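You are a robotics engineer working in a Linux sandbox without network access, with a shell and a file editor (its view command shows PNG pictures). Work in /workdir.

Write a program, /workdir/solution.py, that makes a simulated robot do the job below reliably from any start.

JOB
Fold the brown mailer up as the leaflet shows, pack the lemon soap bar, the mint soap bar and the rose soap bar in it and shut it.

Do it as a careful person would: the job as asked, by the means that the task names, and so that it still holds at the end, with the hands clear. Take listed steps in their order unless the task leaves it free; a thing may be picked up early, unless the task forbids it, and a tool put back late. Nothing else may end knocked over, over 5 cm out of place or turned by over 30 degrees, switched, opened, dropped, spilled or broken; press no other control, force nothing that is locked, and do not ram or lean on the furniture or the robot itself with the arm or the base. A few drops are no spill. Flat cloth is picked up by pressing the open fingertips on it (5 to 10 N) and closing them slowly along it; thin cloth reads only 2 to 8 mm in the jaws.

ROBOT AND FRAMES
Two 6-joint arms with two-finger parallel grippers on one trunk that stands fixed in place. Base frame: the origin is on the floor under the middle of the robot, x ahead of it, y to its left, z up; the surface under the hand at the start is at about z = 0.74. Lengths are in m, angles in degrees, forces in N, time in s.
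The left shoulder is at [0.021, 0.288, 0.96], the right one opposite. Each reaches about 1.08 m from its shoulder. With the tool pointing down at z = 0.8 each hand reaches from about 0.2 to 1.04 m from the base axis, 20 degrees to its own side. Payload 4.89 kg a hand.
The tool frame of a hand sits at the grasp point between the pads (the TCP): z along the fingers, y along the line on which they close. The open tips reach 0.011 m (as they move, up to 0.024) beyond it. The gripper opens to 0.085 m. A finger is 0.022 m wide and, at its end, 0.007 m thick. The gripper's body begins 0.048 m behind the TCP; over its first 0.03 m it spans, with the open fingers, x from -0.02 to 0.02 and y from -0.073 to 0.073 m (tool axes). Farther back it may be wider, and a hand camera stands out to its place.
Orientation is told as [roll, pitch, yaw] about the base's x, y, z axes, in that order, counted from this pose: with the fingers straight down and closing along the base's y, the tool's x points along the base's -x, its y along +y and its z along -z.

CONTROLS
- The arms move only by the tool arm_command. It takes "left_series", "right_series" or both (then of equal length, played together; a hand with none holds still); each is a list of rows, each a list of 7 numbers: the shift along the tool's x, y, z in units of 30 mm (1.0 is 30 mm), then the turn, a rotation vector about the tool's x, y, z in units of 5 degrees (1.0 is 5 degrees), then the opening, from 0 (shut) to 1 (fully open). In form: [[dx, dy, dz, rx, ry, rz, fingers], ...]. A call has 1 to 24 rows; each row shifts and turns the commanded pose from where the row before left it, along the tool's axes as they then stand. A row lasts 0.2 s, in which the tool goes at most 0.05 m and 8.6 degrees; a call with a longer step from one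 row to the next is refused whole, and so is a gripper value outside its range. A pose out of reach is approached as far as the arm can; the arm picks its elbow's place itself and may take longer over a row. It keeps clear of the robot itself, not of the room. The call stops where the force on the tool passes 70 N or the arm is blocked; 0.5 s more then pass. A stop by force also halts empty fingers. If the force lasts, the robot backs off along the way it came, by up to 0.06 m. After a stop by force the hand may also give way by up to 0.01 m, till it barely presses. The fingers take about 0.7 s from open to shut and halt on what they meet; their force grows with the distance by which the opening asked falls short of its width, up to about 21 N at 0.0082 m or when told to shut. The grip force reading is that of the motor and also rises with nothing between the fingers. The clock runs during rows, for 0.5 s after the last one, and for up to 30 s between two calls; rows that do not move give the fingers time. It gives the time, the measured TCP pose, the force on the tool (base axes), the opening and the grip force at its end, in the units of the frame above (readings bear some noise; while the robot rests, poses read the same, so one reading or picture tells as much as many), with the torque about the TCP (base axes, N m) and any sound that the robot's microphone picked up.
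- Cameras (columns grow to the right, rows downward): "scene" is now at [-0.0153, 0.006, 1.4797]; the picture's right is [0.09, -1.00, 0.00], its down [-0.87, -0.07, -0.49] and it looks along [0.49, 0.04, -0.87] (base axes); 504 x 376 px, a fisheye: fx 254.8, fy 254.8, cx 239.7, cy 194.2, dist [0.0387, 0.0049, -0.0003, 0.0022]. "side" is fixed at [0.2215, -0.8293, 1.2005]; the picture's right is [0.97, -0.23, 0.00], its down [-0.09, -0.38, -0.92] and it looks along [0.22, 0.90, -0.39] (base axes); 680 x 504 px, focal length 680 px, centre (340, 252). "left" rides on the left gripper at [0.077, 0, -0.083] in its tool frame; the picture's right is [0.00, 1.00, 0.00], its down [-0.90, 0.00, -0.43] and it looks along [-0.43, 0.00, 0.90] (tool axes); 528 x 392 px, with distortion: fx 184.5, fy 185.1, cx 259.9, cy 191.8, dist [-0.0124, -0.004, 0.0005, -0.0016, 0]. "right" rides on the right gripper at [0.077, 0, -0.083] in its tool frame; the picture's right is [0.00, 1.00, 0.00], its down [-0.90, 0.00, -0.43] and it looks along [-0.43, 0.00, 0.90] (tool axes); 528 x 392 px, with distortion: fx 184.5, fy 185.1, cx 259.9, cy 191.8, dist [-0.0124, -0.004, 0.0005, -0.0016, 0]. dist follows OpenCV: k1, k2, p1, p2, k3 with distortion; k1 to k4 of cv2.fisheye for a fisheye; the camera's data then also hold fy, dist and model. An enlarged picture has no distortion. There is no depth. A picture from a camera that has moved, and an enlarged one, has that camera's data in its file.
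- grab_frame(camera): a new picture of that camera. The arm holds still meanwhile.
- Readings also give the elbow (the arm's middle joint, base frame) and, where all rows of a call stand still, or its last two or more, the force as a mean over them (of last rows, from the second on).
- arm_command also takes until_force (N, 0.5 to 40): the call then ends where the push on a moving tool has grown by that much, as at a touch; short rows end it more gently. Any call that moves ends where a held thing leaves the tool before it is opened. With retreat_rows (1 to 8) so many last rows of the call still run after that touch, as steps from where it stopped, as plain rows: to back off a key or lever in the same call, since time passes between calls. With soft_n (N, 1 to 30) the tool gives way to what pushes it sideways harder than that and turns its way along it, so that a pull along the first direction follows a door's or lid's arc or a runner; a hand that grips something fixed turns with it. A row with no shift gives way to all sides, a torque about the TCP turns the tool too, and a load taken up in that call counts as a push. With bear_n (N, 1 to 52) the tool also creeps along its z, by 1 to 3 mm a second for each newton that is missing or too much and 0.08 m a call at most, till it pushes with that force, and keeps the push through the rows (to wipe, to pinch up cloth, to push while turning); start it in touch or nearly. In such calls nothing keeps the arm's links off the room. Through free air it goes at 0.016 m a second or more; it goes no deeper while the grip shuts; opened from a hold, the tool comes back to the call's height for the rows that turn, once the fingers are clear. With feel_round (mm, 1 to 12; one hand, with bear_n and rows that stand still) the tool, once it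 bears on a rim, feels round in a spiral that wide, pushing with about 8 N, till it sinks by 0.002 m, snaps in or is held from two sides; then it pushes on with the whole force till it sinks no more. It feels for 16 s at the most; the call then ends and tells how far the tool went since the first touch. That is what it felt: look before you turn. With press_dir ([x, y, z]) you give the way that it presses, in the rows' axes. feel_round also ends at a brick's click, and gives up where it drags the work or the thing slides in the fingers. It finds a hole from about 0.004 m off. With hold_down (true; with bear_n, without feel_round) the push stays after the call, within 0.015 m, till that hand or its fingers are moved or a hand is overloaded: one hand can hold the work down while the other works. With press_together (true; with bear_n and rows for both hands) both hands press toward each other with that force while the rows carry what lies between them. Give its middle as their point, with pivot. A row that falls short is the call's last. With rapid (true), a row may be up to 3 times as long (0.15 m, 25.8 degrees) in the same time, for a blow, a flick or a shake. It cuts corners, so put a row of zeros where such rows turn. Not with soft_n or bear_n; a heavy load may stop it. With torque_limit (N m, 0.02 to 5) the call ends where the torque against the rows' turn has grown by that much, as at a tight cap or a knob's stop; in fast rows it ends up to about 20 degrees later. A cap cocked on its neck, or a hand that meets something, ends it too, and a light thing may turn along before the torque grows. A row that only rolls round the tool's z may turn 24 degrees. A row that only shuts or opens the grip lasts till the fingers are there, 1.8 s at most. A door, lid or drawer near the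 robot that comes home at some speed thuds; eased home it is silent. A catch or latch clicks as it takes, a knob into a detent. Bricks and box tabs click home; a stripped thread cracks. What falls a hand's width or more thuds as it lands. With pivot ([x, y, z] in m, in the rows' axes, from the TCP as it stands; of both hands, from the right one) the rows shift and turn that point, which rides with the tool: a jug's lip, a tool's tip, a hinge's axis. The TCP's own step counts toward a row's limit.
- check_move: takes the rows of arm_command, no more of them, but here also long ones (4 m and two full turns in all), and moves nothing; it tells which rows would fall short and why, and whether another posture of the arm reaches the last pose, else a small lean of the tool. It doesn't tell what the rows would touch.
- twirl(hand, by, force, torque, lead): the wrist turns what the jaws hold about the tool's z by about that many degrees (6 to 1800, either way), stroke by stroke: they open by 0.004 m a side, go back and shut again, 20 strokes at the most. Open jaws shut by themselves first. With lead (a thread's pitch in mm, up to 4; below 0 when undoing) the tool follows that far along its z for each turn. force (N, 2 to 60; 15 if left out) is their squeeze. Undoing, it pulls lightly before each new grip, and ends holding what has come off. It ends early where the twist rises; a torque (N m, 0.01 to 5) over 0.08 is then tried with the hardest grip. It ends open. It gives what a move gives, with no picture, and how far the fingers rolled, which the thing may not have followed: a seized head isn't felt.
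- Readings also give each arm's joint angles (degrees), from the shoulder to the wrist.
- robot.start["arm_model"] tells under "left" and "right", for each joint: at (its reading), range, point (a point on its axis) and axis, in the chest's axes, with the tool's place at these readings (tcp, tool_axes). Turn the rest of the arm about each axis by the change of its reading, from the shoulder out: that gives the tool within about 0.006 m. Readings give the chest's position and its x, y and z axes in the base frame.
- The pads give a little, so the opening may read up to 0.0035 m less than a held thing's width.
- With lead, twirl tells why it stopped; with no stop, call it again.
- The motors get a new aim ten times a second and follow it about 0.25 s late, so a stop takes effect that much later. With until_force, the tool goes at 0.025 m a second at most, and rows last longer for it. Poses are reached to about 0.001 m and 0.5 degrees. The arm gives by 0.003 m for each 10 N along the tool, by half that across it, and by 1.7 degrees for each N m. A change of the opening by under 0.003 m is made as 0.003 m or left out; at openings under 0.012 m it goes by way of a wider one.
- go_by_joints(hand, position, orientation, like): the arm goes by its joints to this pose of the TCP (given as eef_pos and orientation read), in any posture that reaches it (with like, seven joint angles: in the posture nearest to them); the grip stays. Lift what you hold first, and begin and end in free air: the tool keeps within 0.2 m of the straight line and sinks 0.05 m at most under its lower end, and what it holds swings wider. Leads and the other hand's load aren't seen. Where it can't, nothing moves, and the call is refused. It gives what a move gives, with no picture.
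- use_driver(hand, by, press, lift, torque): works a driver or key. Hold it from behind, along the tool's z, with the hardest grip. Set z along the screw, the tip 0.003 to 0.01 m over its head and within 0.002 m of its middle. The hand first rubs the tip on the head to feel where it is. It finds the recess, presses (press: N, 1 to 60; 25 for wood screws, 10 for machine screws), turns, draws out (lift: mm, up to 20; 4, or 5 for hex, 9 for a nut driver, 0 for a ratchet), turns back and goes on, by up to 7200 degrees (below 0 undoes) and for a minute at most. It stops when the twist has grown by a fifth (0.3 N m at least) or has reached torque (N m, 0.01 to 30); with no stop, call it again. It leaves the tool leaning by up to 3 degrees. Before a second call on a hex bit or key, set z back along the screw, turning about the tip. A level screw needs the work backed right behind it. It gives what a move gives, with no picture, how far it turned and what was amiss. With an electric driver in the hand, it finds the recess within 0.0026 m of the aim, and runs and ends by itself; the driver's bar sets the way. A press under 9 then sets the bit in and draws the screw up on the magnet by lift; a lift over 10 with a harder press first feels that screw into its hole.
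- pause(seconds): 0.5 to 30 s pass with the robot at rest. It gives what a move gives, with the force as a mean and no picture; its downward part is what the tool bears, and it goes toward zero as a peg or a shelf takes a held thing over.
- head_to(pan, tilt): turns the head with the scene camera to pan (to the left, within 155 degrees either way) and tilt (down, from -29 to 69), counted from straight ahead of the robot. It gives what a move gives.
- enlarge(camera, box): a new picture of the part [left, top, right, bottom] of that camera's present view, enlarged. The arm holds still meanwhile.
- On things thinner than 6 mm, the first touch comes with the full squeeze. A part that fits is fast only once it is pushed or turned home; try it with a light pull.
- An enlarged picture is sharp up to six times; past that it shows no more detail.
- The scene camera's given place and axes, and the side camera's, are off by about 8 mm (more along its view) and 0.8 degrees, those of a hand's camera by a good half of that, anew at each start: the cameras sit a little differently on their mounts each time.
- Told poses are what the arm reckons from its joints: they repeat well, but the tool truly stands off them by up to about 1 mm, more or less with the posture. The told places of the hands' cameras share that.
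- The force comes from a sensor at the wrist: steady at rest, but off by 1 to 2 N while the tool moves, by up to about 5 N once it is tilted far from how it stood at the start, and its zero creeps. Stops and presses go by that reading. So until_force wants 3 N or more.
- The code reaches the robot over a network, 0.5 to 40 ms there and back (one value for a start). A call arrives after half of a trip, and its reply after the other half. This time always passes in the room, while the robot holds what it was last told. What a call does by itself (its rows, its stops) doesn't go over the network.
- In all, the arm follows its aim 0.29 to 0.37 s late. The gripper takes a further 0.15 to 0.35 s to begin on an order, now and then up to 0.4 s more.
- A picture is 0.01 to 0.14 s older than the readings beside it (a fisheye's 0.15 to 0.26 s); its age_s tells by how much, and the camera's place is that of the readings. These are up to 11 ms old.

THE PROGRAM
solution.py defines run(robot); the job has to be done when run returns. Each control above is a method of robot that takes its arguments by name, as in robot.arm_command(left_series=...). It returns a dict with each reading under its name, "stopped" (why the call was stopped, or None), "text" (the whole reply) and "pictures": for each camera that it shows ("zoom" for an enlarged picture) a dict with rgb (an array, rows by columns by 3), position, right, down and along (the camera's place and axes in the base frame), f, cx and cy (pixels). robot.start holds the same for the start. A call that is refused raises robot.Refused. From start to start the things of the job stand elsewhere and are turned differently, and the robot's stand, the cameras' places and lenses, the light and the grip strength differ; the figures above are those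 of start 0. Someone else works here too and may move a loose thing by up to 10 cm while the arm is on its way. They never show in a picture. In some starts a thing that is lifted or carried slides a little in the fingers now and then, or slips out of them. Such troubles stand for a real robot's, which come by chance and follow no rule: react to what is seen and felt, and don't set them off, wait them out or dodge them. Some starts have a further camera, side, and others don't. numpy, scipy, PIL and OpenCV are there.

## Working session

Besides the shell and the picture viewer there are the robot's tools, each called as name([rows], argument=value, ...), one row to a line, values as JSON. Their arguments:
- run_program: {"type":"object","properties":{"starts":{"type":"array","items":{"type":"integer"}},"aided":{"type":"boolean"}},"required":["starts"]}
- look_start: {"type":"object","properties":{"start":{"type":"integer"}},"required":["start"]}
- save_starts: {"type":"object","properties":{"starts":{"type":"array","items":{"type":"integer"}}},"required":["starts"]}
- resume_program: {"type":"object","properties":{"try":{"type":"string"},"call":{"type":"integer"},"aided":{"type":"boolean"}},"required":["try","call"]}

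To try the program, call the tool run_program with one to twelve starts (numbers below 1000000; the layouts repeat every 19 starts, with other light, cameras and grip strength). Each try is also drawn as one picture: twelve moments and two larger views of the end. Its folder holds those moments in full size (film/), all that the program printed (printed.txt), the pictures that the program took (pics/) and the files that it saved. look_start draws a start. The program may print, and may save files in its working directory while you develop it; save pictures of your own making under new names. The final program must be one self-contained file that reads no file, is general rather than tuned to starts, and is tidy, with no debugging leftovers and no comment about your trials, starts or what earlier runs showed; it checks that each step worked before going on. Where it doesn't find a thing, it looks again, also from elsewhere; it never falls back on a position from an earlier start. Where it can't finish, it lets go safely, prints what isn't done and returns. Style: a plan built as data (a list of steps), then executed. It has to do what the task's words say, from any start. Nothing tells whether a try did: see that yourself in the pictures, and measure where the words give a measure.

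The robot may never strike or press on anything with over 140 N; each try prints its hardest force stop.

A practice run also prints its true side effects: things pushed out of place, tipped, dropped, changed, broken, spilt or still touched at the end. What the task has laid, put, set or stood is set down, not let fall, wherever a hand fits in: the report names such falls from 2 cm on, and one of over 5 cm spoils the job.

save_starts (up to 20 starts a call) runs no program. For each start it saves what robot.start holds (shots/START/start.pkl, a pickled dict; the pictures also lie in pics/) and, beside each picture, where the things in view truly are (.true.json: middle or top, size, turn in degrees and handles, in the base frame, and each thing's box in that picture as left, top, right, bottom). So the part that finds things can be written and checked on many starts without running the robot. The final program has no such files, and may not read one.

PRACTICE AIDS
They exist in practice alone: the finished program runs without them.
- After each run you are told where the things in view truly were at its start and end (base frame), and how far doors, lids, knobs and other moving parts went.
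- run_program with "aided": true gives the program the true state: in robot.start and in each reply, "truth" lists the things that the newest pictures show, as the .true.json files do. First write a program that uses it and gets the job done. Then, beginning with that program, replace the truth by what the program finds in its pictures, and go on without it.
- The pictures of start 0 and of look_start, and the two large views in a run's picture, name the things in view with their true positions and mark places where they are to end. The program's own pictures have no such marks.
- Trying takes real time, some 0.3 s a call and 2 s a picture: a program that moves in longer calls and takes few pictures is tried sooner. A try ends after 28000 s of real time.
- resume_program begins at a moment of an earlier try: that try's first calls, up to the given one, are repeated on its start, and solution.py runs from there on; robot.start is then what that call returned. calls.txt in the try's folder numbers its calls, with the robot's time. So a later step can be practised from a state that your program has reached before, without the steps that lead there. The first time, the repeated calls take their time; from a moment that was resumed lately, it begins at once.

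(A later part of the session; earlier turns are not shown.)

```bash
cd /workdir; cat src/c_vision.py src/d_arms.py
```

```text
# ---------------------------------------------------------------- pictures

BAR_WIDTH, BAR_LENGTH, BAR_HEIGHT = 42., 68., 17.
CARD_COLOUR = np.array([.72, .57, .40])
# A sleeve's colour is told by the lesser of two mixes of red, green and blue.
BAR_HUES = {'lemon': ((-1, 2, -1), (1, 0, -1)), 'mint': ((-1, 1, 0), (0, 1.5, -1.5)), 'rose': ((1, -1, 0), (.5, -2, 1.5))}
BAR_SEEN = .07
MOUNT_SPREAD = {'scene': (8, 8, 10, .8, .8, .8), 'left': (4, 4, 5, .5, .5, .5), 'right': (4, 4, 5, .5, .5, .5)}


def unit(vectors):
    return vectors / (np.linalg.norm(vectors, axis=-1, keepdims=True) + 1e-6)


def pick(image, pixels):
    pixels = pixels.astype(np.float32)
    return cv2.remap(image, pixels[..., 0], pixels[..., 1], cv2.INTER_LINEAR)


def silhouette(shape, slabs):
    mask = np.zeros(shape, np.uint8)
    for corners in slabs:
        cv2.fillConvexPoly(mask, cv2.convexHull(np.int32(np.clip(corners, -4000, 4000) * 8)), 1, shift=3)
    return mask


class Camera:
    """What is learnt about a camera: how it truly sits on its mount and how it shows card and bench."""

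    def __init__(self, name):
        self.name = name
        self.error = np.zeros(6)
        self.card = self.bench = None


class Picture:
    def __init__(self, camera, data):
        self.camera, self.data = camera, data
        self.rgb = np.asarray(data['rgb'], np.float32)
        self.shape = self.rgb.shape[:2]
        self.axes = np.array([data['right'], data['down'], data['along']], float)
        self.position = np.array(data['position'], float) * 1000

    def eye(self):
        return self.position + self.camera.error[:3] @ self.axes

    def project(self, points):
        tilt = cv2.Rodrigues(np.radians(self.camera.error[3:]))[0]
        x, y, depth = np.moveaxis((points - self.eye()) @ self.axes.T @ tilt, -1, 0)
        x, y = x / np.maximum(depth, 1), y / np.maximum(depth, 1)
        r, k = np.hypot(x, y) + 1e-9, self.data.get('dist')
        if self.data.get('model') == 'fisheye':
            angle = np.arctan(r)
            x, y = np.array([x, y]) * angle * np.polyval([*k[::-1], 1], angle ** 2) / r
        elif k is not None:
            r2 = np.minimum(r, 2.2) ** 2
            scale = np.polyval([k[4], k[1], k[0], 1], r2) + 2 * np.clip(k[2] * y + k[3] * x, -.01, .01)
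            x, y = x * scale + k[3] * r2, y * scale + k[2] * r2
        f = self.data['f']
        return np.stack([f * x + self.data['cx'], self.data.get('fy', f) * y + self.data['cy']], -1)

    def mask(self, mailer):
        return silhouette(self.shape, [self.project(slab) for slab in mailer.slabs])

    def learn_colours(self, mailer):
        mask, colours = self.mask(mailer), unit(self.rgb)
        lit = self.rgb.mean(2) > .5 * np.median(self.rgb[mask > 0])
        around = cv2.dilate(mask, np.ones((41, 41))) > cv2.dilate(mask, np.ones((15, 15)))
        self.camera.card = unit(np.median(colours[lit & (mask > 0)], axis=0))
        self.camera.bench = unit(np.median(colours[lit & around], axis=0))

    @cached_property
    def classes(self):
        """Masks of the pixels that have the card's colour and the bench's, whatever their shade."""
        smooth = cv2.GaussianBlur(self.rgb, (0, 0), 1)
        card, bench = self.camera.card, self.camera.bench
        tolerance = .45 * np.linalg.norm(card - bench)
        lit = smooth.mean(2) > .25 * np.median(smooth)
        return [np.float32(lit & (np.linalg.norm(unit(smooth) - colour, axis=2) < tolerance)) for colour in (card, bench)]

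    def support(self, mailer):
        """How much more card than bench there is within the mailer's silhouette, in pixels."""
        card, bench = self.classes
        return float(((card - bench) * self.mask(mailer)).sum())

    def edges(self, mailer, reach):
        """Look across the model's silhouette, `reach` pixels either way, for steps from card to bench."""
        points, directions, normals = mailer.rim
        pixels = self.project(points)
        outward = unit(self.project(points + directions) - pixels) @ np.array([[0., 1], [-1, 0]])
        index, outward = np.tile(np.arange(len(points)), 2), np.vstack([outward, -outward])
        face = np.sign(((self.project(points + normals) - pixels)[index] * outward).sum(1)) * CARD / 2
        pixels = self.project(points[index] + normals[index] * face[:, None])
        across = lambda offsets: pixels[:, None] + outward[:, None] * np.array(offsets)[:, None]
        clear = pick(np.float32(1 - self.mask(mailer)), across([2, 4, 7])).min(1) > .5
        index, outward, face, pixels = index[clear], outward[clear], face[clear], pixels[clear]
        if not len(index):
            return Edges(index, face, outward, pixels, 0)

        offsets = np.arange(-reach - 8, reach + 9)
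        line = across(offsets)
        card, bench = (pick(image, line) for image in self.classes)
        not_card = self.camera.bench - self.camera.card * (self.camera.bench @ self.camera.card)
        level = pick(self.rgb, line) @ not_card
        mean = lambda rows, first, last: np.mean([np.roll(rows, -k, axis=1) for k in range(first, last + 1)], axis=0)
        inner, outer = mean(level, -5, -3), mean(level, 3, 4)
        likely = mean(card, -8, -4) * mean(bench, 3, 6)
        rise = (mean(level, 1, 1) - mean(level, -1, -1)) * (likely > .4) * (abs(offsets) <= reach)
        best = np.argmax(rise * np.exp(-(offsets / (1.5 * reach)) ** 2), axis=1)
        at = np.arange(len(best)), best
        shift = offsets[best] + 2.5 - 5 * (mean(level, -2, 2) - inner)[at] / np.maximum(outer - inner, 1e-6)[at]
        found = (rise[at] > .15 * outer[at]) & (rise[at] > 0) & (abs(shift - offsets[best]) < 2)
        seen = (pick(self.classes[1], across([4, 7])).min(1) > .5) | (pick(self.classes[0], across([4, 7])).min(1) > .5)
        return Edges(index[found], face[found], outward[found], (pixels + outward * shift[:, None])[found], (seen | found).sum())

    def misses(self, mailer, edges):
        """How far the model's silhouette lies from the edges found, in pixels."""
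        points, _, normals = mailer.rim
        pixels = self.project(points[edges.index] + normals[edges.index] * edges.face[:, None])
        return ((pixels - edges.pixels) * edges.outward).sum(1)

    def top_view(self, centre, half, cell):
        """The picture laid on the level plane through `centre`; rows run along x, columns along y."""
        steps = np.arange(-half, half + cell / 2, cell)
        grid = np.stack([*np.meshgrid(steps, steps, indexing='ij'), np.zeros((len(steps),) * 2)], -1) + centre
        return pick(self.rgb, self.project(grid)), grid


Edges = namedtuple('Edges', 'index face outward pixels in_view')


def fit(pictures, mailer, loose=(), cameras=(), reaches=(24, 16, 10, 6, 4, 4)):
    """Fit the mailer's place, its `loose` creases and the mounts of `cameras` to the pictures.

    Returns the mailer and the share of its outline in view that the pictures bear out.
    """
    first = np.concatenate([[*mailer.frame.origin[:2], mailer.frame.yaw], [mailer.angles[name] for name in loose],
                            *[np.zeros(6) for _ in cameras]])
    spread = np.concatenate([[50, 50, 20], [8] * len(loose), *[MOUNT_SPREAD[camera.name] for camera in cameras]])

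    def model(values):
        for camera, error in zip(cameras, values[3 + len(loose):].reshape(-1, 6)):
            camera.error = error
        return Mailer(Frame(*values[:2], mailer.frame.origin[2], values[2]), {**mailer.angles, **dict(zip(loose, values[3:]))})

    def misses(values):
        guess = model(values)
        return np.concatenate([picture.misses(guess, found) for picture, found in zip(pictures, edges)])

    values = first.copy()
    for reach in reaches:
        edges = [picture.edges(model(values), reach) for picture in pictures]
        miss = misses(values)
        slopes = np.array([misses(values + .01 * row) - miss for row in np.eye(len(values))]).T / .01
        step = np.zeros(len(values))
        for scale in (reach, reach / 2, reach / 4, reach / 6):
            weights = slopes.T / (1 + ((miss + slopes @ step) / scale) ** 2) ** 2
            step = np.linalg.solve(weights @ slopes + np.diag(1. / spread ** 2), (first - values) / spread ** 2 - weights @ miss)
        values = values + step
    return model(values), (abs(misses(values)) < 2).sum() / max(60, sum(found.in_view for found in edges))


def gauge(pictures, mailer, name):
    """How far one crease is seen to be bent, up to the angle that it is believed to have, which wins a tie."""
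    believed = mailer.angles[name]
    angles = np.arange(believed, -6, -6)
    support = np.array([sum(picture.support(mailer.folded({name: angle})) for picture in pictures) for angle in angles])
    return angles[np.argmax(support - 2 * abs(angles - believed))]


def best_match(image, grid, templates, method):
    """Slide each of {yaw: template} over a top view; returns the best score and the frame that has it."""
    results = []
    for yaw, template in templates.items():
        _, score, _, (column, row) = cv2.minMaxLoc(cv2.matchTemplate(np.float32(image), np.float32(template), method))
        results.append((score, yaw, row + len(template) // 2, column + len(template) // 2))
    score, yaw, row, column = max(results)
    return score, Frame(*grid[row, column], yaw)


def search_mailer(picture, mailer, distance, turn, cell=4.):
    """Roughly find the mailer's brown silhouette within a distance and a turn of where it is believed to be."""
    origin, eye, size = mailer.frame.origin, picture.eye(), 80
    view, grid = picture.top_view(origin, distance + size * cell, cell)
    brown = np.clip(12 * (view[..., 0] - view[..., 1]) / (view[..., 0] + view[..., 1] + 10), -1, 1)
    templates = {}
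    for yaw in mailer.frame.yaw + np.arange(-turn, turn + 1, 3.):
        slabs = mailer.moved(Frame(*origin, yaw)).slabs
        shadows = [eye + (slab - eye) * (origin[2] - eye[2]) / (slab[:, 2:] - eye[2]) for slab in slabs]
        inside = silhouette((2 * size + 1,) * 2, [(shadow - origin)[:, 1::-1] / cell + size for shadow in shadows])
        band = cv2.dilate(inside, np.ones((13, 13))) - inside
        templates[yaw] = (inside / inside.sum() - band / band.sum()) / 2
    score, frame = best_match(brown, grid, templates, cv2.TM_CCORR)
    return mailer.moved(frame) if score > .35 else None


def search_bar(picture, name, centre, distance, cell):
    """Find the top of a soap bar: two coloured bands with a white label between them and pale ends beyond.

    Returns how clearly the bands stand out, and a frame whose u runs across the bar.
    """
    size = round(42 / cell)
    view, grid = picture.top_view(centre, distance + size * cell, cell)
    view = view * CARD_COLOUR / picture.camera.card
    hue = np.float32(np.clip((view @ np.transpose(BAR_HUES[name])).min(2) / (view.mean(2) + 10), 0, .6))
    steps = (np.arange(6 * size + 3) - 3 * size - 1) * cell / 3
    x, y = np.meshgrid(steps, steps, indexing='ij')

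    def mean_over(patch):
        patch = cv2.resize(np.float32(patch), (2 * size + 1,) * 2, interpolation=cv2.INTER_AREA)
        return cv2.matchTemplate(hue, patch / patch.sum(), cv2.TM_CCORR)

    results = []
    for yaw in np.arange(-180, 0, 3.):
        c, s = cos_sin(yaw)
        u, v = c * x + s * y, c * y - s * x
        sleeve, label = (abs(u) < 21) & (abs(v) < 21), (abs(u) < 18) & (abs(v) < 13)
        bands = np.min([mean_over(sleeve & (v * end > 13) & (u * side > 0)) for side in HAND for end in HAND], axis=0)
        contrast = bands - np.maximum(mean_over(label), mean_over((abs(u) < 18) & (abs(abs(v) - 28) < 5)))
        likeness = mean_over(sleeve & ~label) - mean_over(label | ~sleeve & (abs(u) < 27) & (abs(v) < 28))
        _, best, _, (column, row) = cv2.minMaxLoc(likeness + 5 * np.minimum(contrast, 1.3 * BAR_SEEN))
        results.append((best, contrast[row, column], yaw, row + size, column + size))
    _, contrast, yaw, row, column = max(results)
    return contrast, Frame(*grid[row, column], yaw)


# ---------------------------------------------------------------- the arms

MAX_ROWS = 24


def between(a, b, count):
    """Poses at equal steps from a (left out) to b."""
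    turn = Rotation.from_matrix(a.R.T @ b.R).as_rotvec()
    return [Pose(a.tip + (b.tip - a.tip) * t, a.R @ Rotation.from_rotvec(turn * t).as_matrix(), a.width + (b.width - a.width) * t)
            for t in np.arange(1, count + 1) / count]


def turn_between(a, b):
    return np.degrees(Rotation.from_matrix(a.R.T @ b.R).magnitude())


def track_along(start, way, step):
    """One pose for each row of a move along a way, at most `step` apart."""
    track = []
    for a, b in zip([start] + way, way):
        rows = max(np.linalg.norm(b.tip - a.tip) / step, turn_between(a, b) / min(8, 3 + step / 4), abs(b.width - a.width) / 22, 1)
        track += between(a, b, int(np.ceil(rows - 1e-6)))
    return track


class Arms:
    def __init__(self, robot):
        self.robot, self.reply = robot, robot.start
        self.aim = {side: self.measured(side) for side in HAND}
        self.clicks = 0

    def measured(self, side):
        R = rot('xyz', self.reply[HAND[side] + '_orientation']) @ DOWN
        width = float(np.clip(self.reply[HAND[side] + '_grip_width'] * 1000, 0, 85))
        return Pose(np.array(self.reply[HAND[side] + '_eef_pos']) * 1000 + R[:, 2] * tip_length(width), R, width)

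    def force(self, side):
        return np.array(self.reply[HAND[side] + '_force'])

    def wait(self, seconds):
        self.reply = self.robot.pause(seconds=seconds)

    def play(self, tracks, guard):
        """Send one call's rows. The fingers get their orders a row early, as they start later than the arm."""
        arguments, aim = {'until_force': guard} if guard else {}, dict(self.aim)
        for side, track in tracks.items():
            rows = arguments[HAND[side] + '_series'] = []
            for pose, following in zip(track[:MAX_ROWS], track[1:] + track[-1:]):
                shift = aim[side].R.T @ (tcp_of(pose) - tcp_of(aim[side])) / 30
                turn = Rotation.from_matrix(aim[side].R.T @ pose.R).as_rotvec(degrees=True) / 5
                rows.append([*map(float, shift), *map(float, turn), float(np.clip(following.width / 85, 0, 1))])
                aim[side] = pose
        self.reply, self.aim = self.robot.arm_command(**arguments), aim
        self.clicks += bool(re.search(r'heard:.*click', self.reply['text']))

    def move(self, ways, step=36., guard=None, carrying=False):
        """Move the hands along {side: poses}. With a guard (N) a touch ends the move; returns whether one did."""
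        tracks = {side: track_along(self.aim[side], way, step) for side, way in ways.items()}
        for _ in range(40):
            length = max(map(len, tracks.values()))
            tracks = {side: track + track[-1:] * (length - len(track)) for side, track in tracks.items()}
            self.play(tracks, guard)
            stopped = self.reply['stopped']
            if stopped:
                wanted, self.aim = self.aim, {side: self.measured(side) for side in HAND}
                if 'left the tool' not in stopped and guard:
                    # A stop also takes the push off a hand that holds the card down.
                    for side in HAND.keys() - ways.keys():
                        if np.linalg.norm(wanted[side].tip - self.aim[side].tip) > 3:
                            self.move({side: [wanted[side]]}, step=4)
                    return True
                if 'left the tool' not in stopped or carrying:
                    raise Trouble(stopped.split(';')[0])
                # Card that slides out from between the fingers stops a call too; go on from there.
                row = re.search(r'row (\d+)', stopped)
                done = min(int(row.group(1)) if row else MAX_ROWS, length) - 1
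                tracks = {side: track_along(self.aim[side], tracks[side][done:] if side in tracks else [wanted[side]], step)
                          for side in HAND}
            elif 'out of reach' in self.reply['text']:
                self.aim.update({side: self.measured(side) for side in tracks})
                raise Trouble('a pose is out of reach')
            elif length <= MAX_ROWS:
                return False
            else:
                tracks = {side: track[MAX_ROWS:] for side, track in tracks.items()}
        raise Trouble('the hands keep being stopped')
```

```bash
cd /workdir; cat src/e_job.py src/f_t_bars.py src/f_u_room.py
```

```text
# ---------------------------------------------------------------- what the robot knows, and how it looks and holds

PARKED = {side: Pose(np.array([420., -320 * side, 950]), DOWN, 0.) for side in HAND}
WELL_SEEN = .5

# How a hand holds the card down: the keys that lead there, the key where it touches and how much deeper it aims.
Hold = namedtuple('Hold', 'approach spot depth')


def raised(key, height):
    return (*key[:2], key[2] + height, *key[3:])


class Job:
    def __init__(self, robot):
        self.robot, self.arms = robot, Arms(robot)
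        self.cameras = {name: Camera(name) for name in MOUNT_SPREAD}
        self.wide = self.mailer = self.clutter = None
        self.bars = {}

    @property
    def frame(self):
        return self.mailer.frame

    def go(self, side, keys, **options):
        return self.arms.move({side: self.frame.path(keys, side)}, **options)

    def force(self, side):
        """The force on a hand in the mailer's axes."""
        return self.arms.force(side) @ self.frame.R

    def park(self):
        self.arms.move({side: [pose] for side, pose in PARKED.items()})

    def grab(self, name):
        self.arms.wait(.5)
        return Picture(self.cameras[name], self.robot.grab_frame(camera=name)['pictures'][name])

    def zoom(self, centre, radius):
        """An enlarged scene picture of what lies within a radius of a point."""
        pixel, (rows, columns) = self.wide.project(centre), self.wide.shape
        half = radius * self.wide.data['f'] / np.linalg.norm(centre - self.wide.position)
        left, top = np.clip(pixel - half, 0, [columns - 2 * half, rows - 2 * half])
        box = [int(left), int(top), int(left + 2 * half), int(top + 2 * half)]
        return Picture(self.cameras['scene'], self.robot.enlarge(camera='scene', box=box)['pictures']['zoom'])

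    def view_from(self, side, key):
        """A picture from a hand, which goes there from its parking place and back."""
        self.go(side, [key])
        picture = self.grab(HAND[side])
        self.arms.move({side: [PARKED[side]]})
        return picture

    def locate(self, expected):
        """Fit the mailer in the expected shape to a new scene picture, searching for it if it is not where it was."""
        boxed = all(expected.angles[part(side, 'outer wall')] > 80 for side in HAND)
        loose = [name for name, slab in zip(PANELS, expected.slabs) if slab[:, 2].max() > self.frame.origin[2] + 70]
        for turn in (20, 60, 180):
            picture = self.zoom(expected.frame.point(0, 50, 20), 170 if boxed else 260)
            fitted, share = fit([picture], expected, loose)
            if share > WELL_SEEN:
                self.mailer = self.mailer.moved(fitted.frame)
                return picture, fitted
            expected = search_mailer(self.grab('scene'), expected, 160, turn) or expected
        raise Trouble('the mailer is not seen in the shape that it should have')

    def look(self):
        """Bring the mailer's place up to date; returns how far its corners have moved."""
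        before = self.frame
        self.locate(self.mailer)
        return max(np.linalg.norm(self.frame.point(u, 0) - before.point(u, 0)) for u in (-90, 90))

    def confirm(self, creases, views=()):
        """Check in pictures that creases now rest at {name: angle}; the first one is the step's aim."""
        picture, fitted = self.locate(self.mailer.folded(creases))
        pictures = [picture] + [self.view_from(*view) for view in views]
        name = next(iter(creases))
        angle = gauge(pictures, fitted.folded({name: creases[name]}), name)
        if abs(angle - creases[name]) > 20:
            self.mailer = self.mailer.folded({name: angle})
            raise Trouble(f'the {name} stands at {angle:.0f} degrees instead of {creases[name]}')
        self.mailer = self.mailer.folded(creases)

    def hold(self, side, hold, look=True):
        """Press the card down with one hand, and make sure that it is where it was seen."""
        self.go(side, hold.approach)
        if self.go(side, [raised(hold.spot, 9)], guard=7):
            raise Trouble('something is in the way of the holding hand')
        self.go(side, [raised(hold.spot, height) for height in (6, 3, 0, -3, -hold.depth)])
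        if self.force(side)[2] < 9:
            raise Trouble('the holding hand finds nothing to press on')
        if look and self.look() > 6:
            raise Trouble('the mailer has moved')

    def release(self, side, hold):
        self.go(side, [raised(hold.spot, 6)] + hold.approach[::-1])

    def feel_level(self, side, key):
        """Touch the flat card at a key; returns how much higher than believed this hand finds it there."""
        self.go(side, [raised(key, 30), raised(key, 7)])
        touched = self.go(side, [raised(key, -6)], step=2, guard=4)
        level = self.frame.local(self.arms.measured(side).tip)[2] - key[2]
        if not touched or abs(level) > 4:
            raise Trouble('the flat card is not felt where it should be')
        self.go(side, [raised(key, 12)])
        return level

    def withdraw(self):
        """Let go, and take both hands out of wherever they are to their parking places."""
        bench = self.frame.origin[2]
        for side in HAND:
            if self.arms.reply[HAND[side] + '_grasp_force'] > 8 and self.arms.measured(side).width > BAR_WIDTH - 4:
                self.arms.move({side: [at_height(self.arms.aim[side], bench + 8)]}, step=3, guard=5)
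            pose = self.arms.measured(side)
            u, v, w = self.frame.local(pose.tip)
            if w > 240:
                continue
            pose = pose._replace(width=min(pose.width + 20, 85) if pose.width > 1.5 else 0)
            beside = 100 < abs(u) < 160 and abs(v) < 110 and w < 170
            clear = pose._replace(tip=self.frame.point(190 * np.sign(u), v, w + 20)) if beside else backed(pose, 70)
            self.arms.move({side: [pose] * 4 + [backed(pose, 12), clear, at_height(clear, bench + 260)]}, step=12)
        self.park()

    def recover(self):
        """After trouble: get the hands clear and see where the mailer is now."""
        for action in [self.withdraw] * bool(self.mailer) + [self.look] * bool(self.clutter):
            try:
                action()
            except (Trouble, self.robot.Refused) as trouble:
                print(f'Trouble while recovering: {trouble}')


# ---------------------------------------------------------------- handling the bars

GRIP_HEIGHT, SAFE_HEIGHT = 8, 260
SQUEEZED, LOOSE, OPEN = -8, 5, 22
ARM_BASES = {side: np.array([60., -420 * side]) for side in HAND}
WRIST_LENGTH, LEAST_REACH = 262, 295

# What the jaws span and how the hand leans. Only the packing grasp fits into the mailer with its lid standing.
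Grasp = namedtuple('Grasp', 'span lean')
PACKING_GRASP = Grasp(BAR_WIDTH, -10)
OTHER_GRASPS = [Grasp(span, lean) for span in (BAR_WIDTH, BAR_LENGTH) for lean in (-35, 0, 35)]

# `start` is the frame of the grasp on the bench, `stops` are the frames and heights that the bar then passes.
Carry = namedtuple('Carry', 'side grasp start stops')

# The hand as balls: x, y, height over the fingertips, radius, and how far y follows the opening.
HAND_BALLS = np.array([(0, y * sign, height, radius, follows * sign) for sign in (-1, 1)
                       for y, height, radius, follows in ((3, 12, 11, .5), (12, 50, 17, .5), (43, 90, 20, .1))]
                      + [(0, 0, 120, 42, 0), (0, 0, 190, 45, 0), (76, 0, 122, 34, 0), (-34, 0, 122, 30, 0)], float)


def shortfall(distances, wanted):
    """The squares of what the distances lack, summed over the last axis."""
    return (np.maximum(0, wanted - distances) ** 2).sum(-1)


def block_distance(points, R, shift, corners):
    local = (points - shift) @ R
    return np.linalg.norm(np.maximum(0, np.maximum(corners.min(0) - local, local - corners.max(0))), axis=-1)


def grip_pose(grasp, frame, w=GRIP_HEIGHT, gap=SQUEEZED):
    return frame.pose(0, 0, w, min(grasp.span + gap, 85), lean_v=grasp.lean)


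def approach(grasp, frame):
    """High over a bar, hovering over it, and with the open jaws round it."""
    around = grip_pose(grasp, frame, gap=OPEN)
    return [at_height(backed(around, 72), frame.origin[2] + SAFE_HEIGHT), backed(around, 72), around]


def way_of(carry):
    return [grip_pose(carry.grasp, frame, w) for frame, w in carry.stops]


def tightness(job, carry):
    """How close the hand comes to the mailer, the other bars, the clutter and its own arm's base."""
    way = approach(carry.grasp, carry.start) + way_of(carry)
    poses = [pose for a, b in zip(way, way[1:]) for pose in between(a, b, 6)]
    x, y, height, radii, follows = HAND_BALLS.T
    balls = np.array([pose.tip + np.c_[x, y + follows * pose.width, -height] @ pose.R.T for pose in poses])
    blocks = [(*job.mailer.placings[name], RIMS[name][0]) for name in PANELS] + [(bar.R, bar.origin, BAR_BLOCK) for bar in job.bars.values()]
    gaps = np.min([block_distance(balls, *block) for block in blocks], axis=0) - radii
    low = np.where(balls[..., 2] - radii < job.frame.origin[2] + 100, .3, .03)
    wrists = np.array([backed(pose, WRIST_LENGTH).tip[:2] for pose in poses])
    return (shortfall(gaps, 16).sum() + (low * np.maximum(0, 8 + radii - job.clutter.distance(balls)) ** 2).sum()
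            + shortfall(np.linalg.norm(wrists - ARM_BASES[carry.side], axis=1), LEAST_REACH))


def best_carry(job, bar, routes, grasps):
    """Of all ways to take a bar, and all `routes` from there, the one with the most room and the least height."""
    side, best = 1 if job.frame.local(bar.origin)[0] > 0 else -1, (np.inf, None)
    for grasp in grasps:
        for yaw in (bar.yaw + 90 * (grasp.span == BAR_LENGTH)) % 180 - np.array([0, 180, 360]):
            start = Frame(*bar.origin[:2], job.frame.origin[2], yaw)
            for stops in routes(side, grasp, start) if abs(yaw + 90) < 160 else []:
                carry = Carry(side, grasp, start, stops)
                cost = 1500 * (grasp != PACKING_GRASP) + 3 * stops[0][1] + .5 * abs(yaw + 90) + .2 * sum(
                    np.linalg.norm(a.origin - b.origin) + abs(a.yaw - b.yaw) for (a, _), (b, _) in zip(stops, stops[1:]))
                if cost < best[0]:
                    best = min(best, (cost + tightness(job, carry), carry), key=lambda plan: plan[0])
    return best[1]


def bar_in(picture, name, centre, distance):
    strength, bar = search_bar(picture, name, centre, distance, 1. if distance < 130 else 2.)
    return bar if strength > BAR_SEEN else None


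def find_bar(job, name):
    """Look for a bar with the scene camera, and then from the hands, all over the bench."""
    job.park()
    see_bars(job)
    for side, u, v in [(side, u, v) for u, v in ((0, 190), (190, 190), (240, 20), (0, 0)) for side in HAND]:
        if name not in job.bars:
            picture = job.view_from(side, (u, v - 30, SAFE_HEIGHT, 0, 0, 0, 0))
            bar = bar_in(picture, name, job.frame.point(side * u, v, BAR_HEIGHT), 200)
            job.bars.update({name: bar} if bar else {})
    if name not in job.bars:
        raise Trouble(f'the {name} bar is not in sight')


def hover_over(job, name, routes, grasps):
    """Bring a hand over a bar, following it if it has been moved; returns the plan for carrying it."""
    for _ in range(4):
        if name not in job.bars:
            find_bar(job, name)
        believed = job.bars.pop(name)
        first = best_carry(job, believed, routes, grasps)
        high, hovering, _ = approach(first.grasp, first.start)
        job.arms.move({first.side: [at_height(job.arms.aim[first.side], high.tip[2]), high, hovering]})
        bar = bar_in(job.grab(HAND[first.side]), name, believed.origin, 110)
        if bar and np.linalg.norm(bar.origin - believed.origin) < 15:
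            carry = best_carry(job, bar, routes, [first.grasp])
            if carry.side == first.side and abs(carry.start.yaw - first.start.yaw) < 20:
                return carry
        job.bars.update({name: bar} if bar else {})
        job.arms.move({first.side: [high, at_height(PARKED[first.side], high.tip[2])]})
    raise Trouble(f'the {name} bar is not where it was seen')


def take_bar(job, name, routes, grasps=(PACKING_GRASP, *OTHER_GRASPS)):
    """Grip a bar and carry it along the best of the routes."""
    carry = hover_over(job, name, routes, grasps)
    side, around = carry.side, grip_pose(carry.grasp, carry.start, gap=OPEN)
    job.arms.move({side: [backed(around, 45)]})
    if job.arms.move({side: [around]}, guard=6):
        raise Trouble(f'the fingers do not get round the {name} bar')
    job.arms.move({side: [grip_pose(carry.grasp, carry.start, gap=gap) for gap in (13, 2) + (SQUEEZED,) * 4]})
    if abs(job.arms.measured(side).width - carry.grasp.span) > 4:
        raise Trouble(f'the {name} bar is not between the fingers')
    job.arms.move({side: way_of(carry)}, carrying=True)
    return carry


def set_down(job, name, carry):
    """Lay the bar in the hand on the bench at the end of its route."""
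    side, grasp, (frame, _) = carry.side, carry.grasp, carry.stops[-1]
    job.arms.move({side: [grip_pose(grasp, frame, 25)]}, carrying=True)
    job.arms.move({side: [grip_pose(grasp, frame, GRIP_HEIGHT - 2)]}, step=3, guard=5, carrying=True)
    high, hovering, around = approach(grasp, frame)
    job.arms.move({side: [job.arms.aim[side]._replace(width=around.width)] * 4 + [hovering, high]})
    job.bars[name] = Frame(*frame.point(0, 0, BAR_HEIGHT), frame.yaw + 90 * (grasp.span == BAR_LENGTH))


# ---------------------------------------------------------------- making room to work
# A place of the blank is (x, y, yaw).

def both_sides(spots):
    return np.vstack([spots, np.array(spots) * [-1, 1]])


# In the mailer's frame: where the right wrist comes nearest to its arm's base; the room that the hands need beside
# the blank, low down (fingers) and higher up (knuckles and camera); and where a fingertip can press to drag it.
WRIST_SPOTS = np.array([(378, 50), (393, 102), (280, -12), (188, -74), (90, -135), (-20, -179)])
FINGER_SPOTS = both_sides([(245, -12), (255, -12), (165, 80), (175, 40), (10, 290), (135, -110)])
BODY_SPOTS = both_sides([(280, -12), (305, -12), (280, 38), (10, 305)])
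FRONT_SPOTS = both_sides([(35, -125)])
DRAG_SPOTS = both_sides([(195, 0), (125, 0), (112, -83), (45, -83), (105, 170), (45, 235)])
BLANK_SPOTS = np.vstack([spots for _, rim, _ in RIMS.values() for spots in (rim[::3, :2], rim[:, :2].mean(0))])


def place_of(frame):
    return np.array([*frame.origin[:2], (frame.yaw + 270) % 360 - 270])


def spots_at(places, spots):
    """Where spots (u, v) of the mailer come to lie for each of many places."""
    c, s = cos_sin(places[..., 2, None])
    u, v = np.transpose(spots)
    return places[..., None, :2] + np.stack([c * u - s * v, s * u + c * v], -1)


def slide(start, ends, shares):
    """Places on the way from a start to each of the ends; the blank's middle goes straight."""
    places = start + (ends[..., None, :] - start) * shares[:, None]
    first, last = (spots_at(place, [BLANK_MIDDLE])[..., 0, :] for place in (start, ends))
    middles = first + (last - first)[..., None, :] * shares[:, None]
    places[..., :2] += middles - spots_at(places, [BLANK_MIDDLE])[..., 0, :]
    return places


def bar_distance(bar, points):
    return (abs((points - bar.origin[:2]) @ bar.R[:2, :2]) - BAR_BLOCK[1, :2]).max(-1)


def crowding(job, places, needs):
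    """How much the clutter and the bars are in the way of (spots, margin). A bar counts less, as it can be moved."""
    needs = [(spots_at(places, spots), margin) for spots, margin in needs]
    cost = sum(3 * shortfall(job.clutter.footing(points), margin) for points, margin in needs)
    for bar in job.bars.values():
        cost = cost + np.minimum(700, sum(3 * shortfall(bar_distance(bar, points), margin) for points, margin in needs))
    return cost


def awkwardness(job, places):
    """How badly the blank would lie for the work at each place: crowded, at the bench's edge or near an arm's base."""
    cost = crowding(job, places, [(BLANK_SPOTS, 8), (FINGER_SPOTS, 15)])
    cost += .3 * shortfall(job.clutter.distance(spots_at(places, BODY_SPOTS)), 15)
    cost += 10 * shortfall(spots_at(places, FRONT_SPOTS)[..., 0], job.clutter.front_edge + 12)
    for side in HAND:
        cost += 2 * shortfall(np.linalg.norm(spots_at(places, WRIST_SPOTS * [side, 1]) - ARM_BASES[side], axis=-1), LEAST_REACH)
    return cost


def next_place(job, slack):
    """Where to drag the blank next, or None if it lies well enough."""
    now = place_of(job.frame)
    places = grid_of(np.arange(320., 601, 10), np.arange(-150., 151, 10), np.arange(-110., -69, 5))
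    costs = awkwardness(job, places) + .02 * (((places - now) * [1, 1, 3 * (abs(now[2] + 90) < 45)]) ** 2).sum(1)
    if awkwardness(job, now) < costs.min() + slack:
        return None
    goal = places[np.argmin(costs)]
    stages = np.ceil(abs(goal[2] - now[2]) / 36)
    if stages <= 1:
        return goal
    ends = slide(now, goal, np.array([1 / stages])) + grid_of(np.arange(-80., 81, 8), np.arange(-80., 81, 8), [0])
    costs = crowding(job, slide(now, ends, np.linspace(.25, 1, 4)), [(BLANK_SPOTS, 8)]).mean(1)
    return ends[np.argmin(costs + .02 * ((ends - ends.mean(0)) ** 2).sum(1))]


def set_aside(job, name, needed):
    """Move a bar to the nearest spot that is clear of the needed points and leaves room to take it again."""
    spots = job.bars[name].origin[:2] + grid_of(np.arange(-240., 241, 12), np.arange(-240., 241, 12))
    gaps = [np.linalg.norm(spots[:, None] - needed, axis=-1).min(1), job.clutter.footing(spots), spots[:, 0] - job.clutter.front_edge]
    gaps += [bar_distance(bar, spots) for other, bar in job.bars.items() if other != name]
    spot = spots[np.argmin(shortfall(np.transpose(gaps), 60) + .01 * ((spots - spots.mean(0)) ** 2).sum(1))]

    def routes(side, grasp, start):
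        return [[(start, 36), (Frame(*spot, start.origin[2], start.yaw), 36)]]

    set_down(job, name, take_bar(job, name, routes))
    job.park()


def drag(job, places):
    """Slide and turn the flat blank with a fingertip of each hand, on spots far apart and far from the arms' bases."""
    def merit(way):
        reach = np.linalg.norm(way - list(ARM_BASES.values()), axis=-1).min()
        span = way[:, 1] - way[:, 0]
        return min(reach, 440) + 3 * min(np.linalg.norm(span[0]), 270) + 2 * min(span[:, 1].min(), 110)

    def move(stops, **options):
        return job.arms.move({side: [Frame(*way[i, column], height, yaws[i]).pose(0, 0, w, lean_u=4, side=side) for i, w in stops]
                              for column, side in enumerate(HAND)}, **options)

    way = max((spots_at(places, [right, left]) for right in DRAG_SPOTS for left in DRAG_SPOTS), key=merit)
    height, yaws = job.frame.origin[2], places[:, 2] - places[:, 2].mean() - 90
    move([(0, 150), (0, 40)])
    if move([(0, 12)], guard=7):
        raise Trouble('something lies on the blank')
    move([(0, w) for w in (7, 3, 0, -3)])
    move([(i, -3) for i in range(len(places))], step=8)
    move([(-1, 5), (-1, 150)])
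    job.mailer = job.mailer.moved(Frame(*places[-1, :2], height, places[-1, 2]))


def make_room(job):
    """Drag the blank, if need be, to where both hands can work all round it, and move bars out of the way."""
    for turn in range(1, 9):
        now, end = place_of(job.frame), next_place(job, 250 * turn)
        places = slide(now, now if end is None else end, np.linspace(0, 1, 8))
        swept, fingers = spots_at(places[1:], BLANK_SPOTS).reshape(-1, 2), spots_at(places[-1], FINGER_SPOTS)
        in_the_way = [name for name, bar in job.bars.items()
                      if bar_distance(bar, swept).min() < -3 or end is None and bar_distance(bar, fingers).min() < 11]
        if in_the_way:
            set_aside(job, in_the_way[0], np.vstack([swept, fingers]))
        elif end is None:
            return
        else:
            drag(job, places)
            job.park()
        job.look()
        see_bars(job)
    raise Trouble('the blank does not come to lie where there is room')
```

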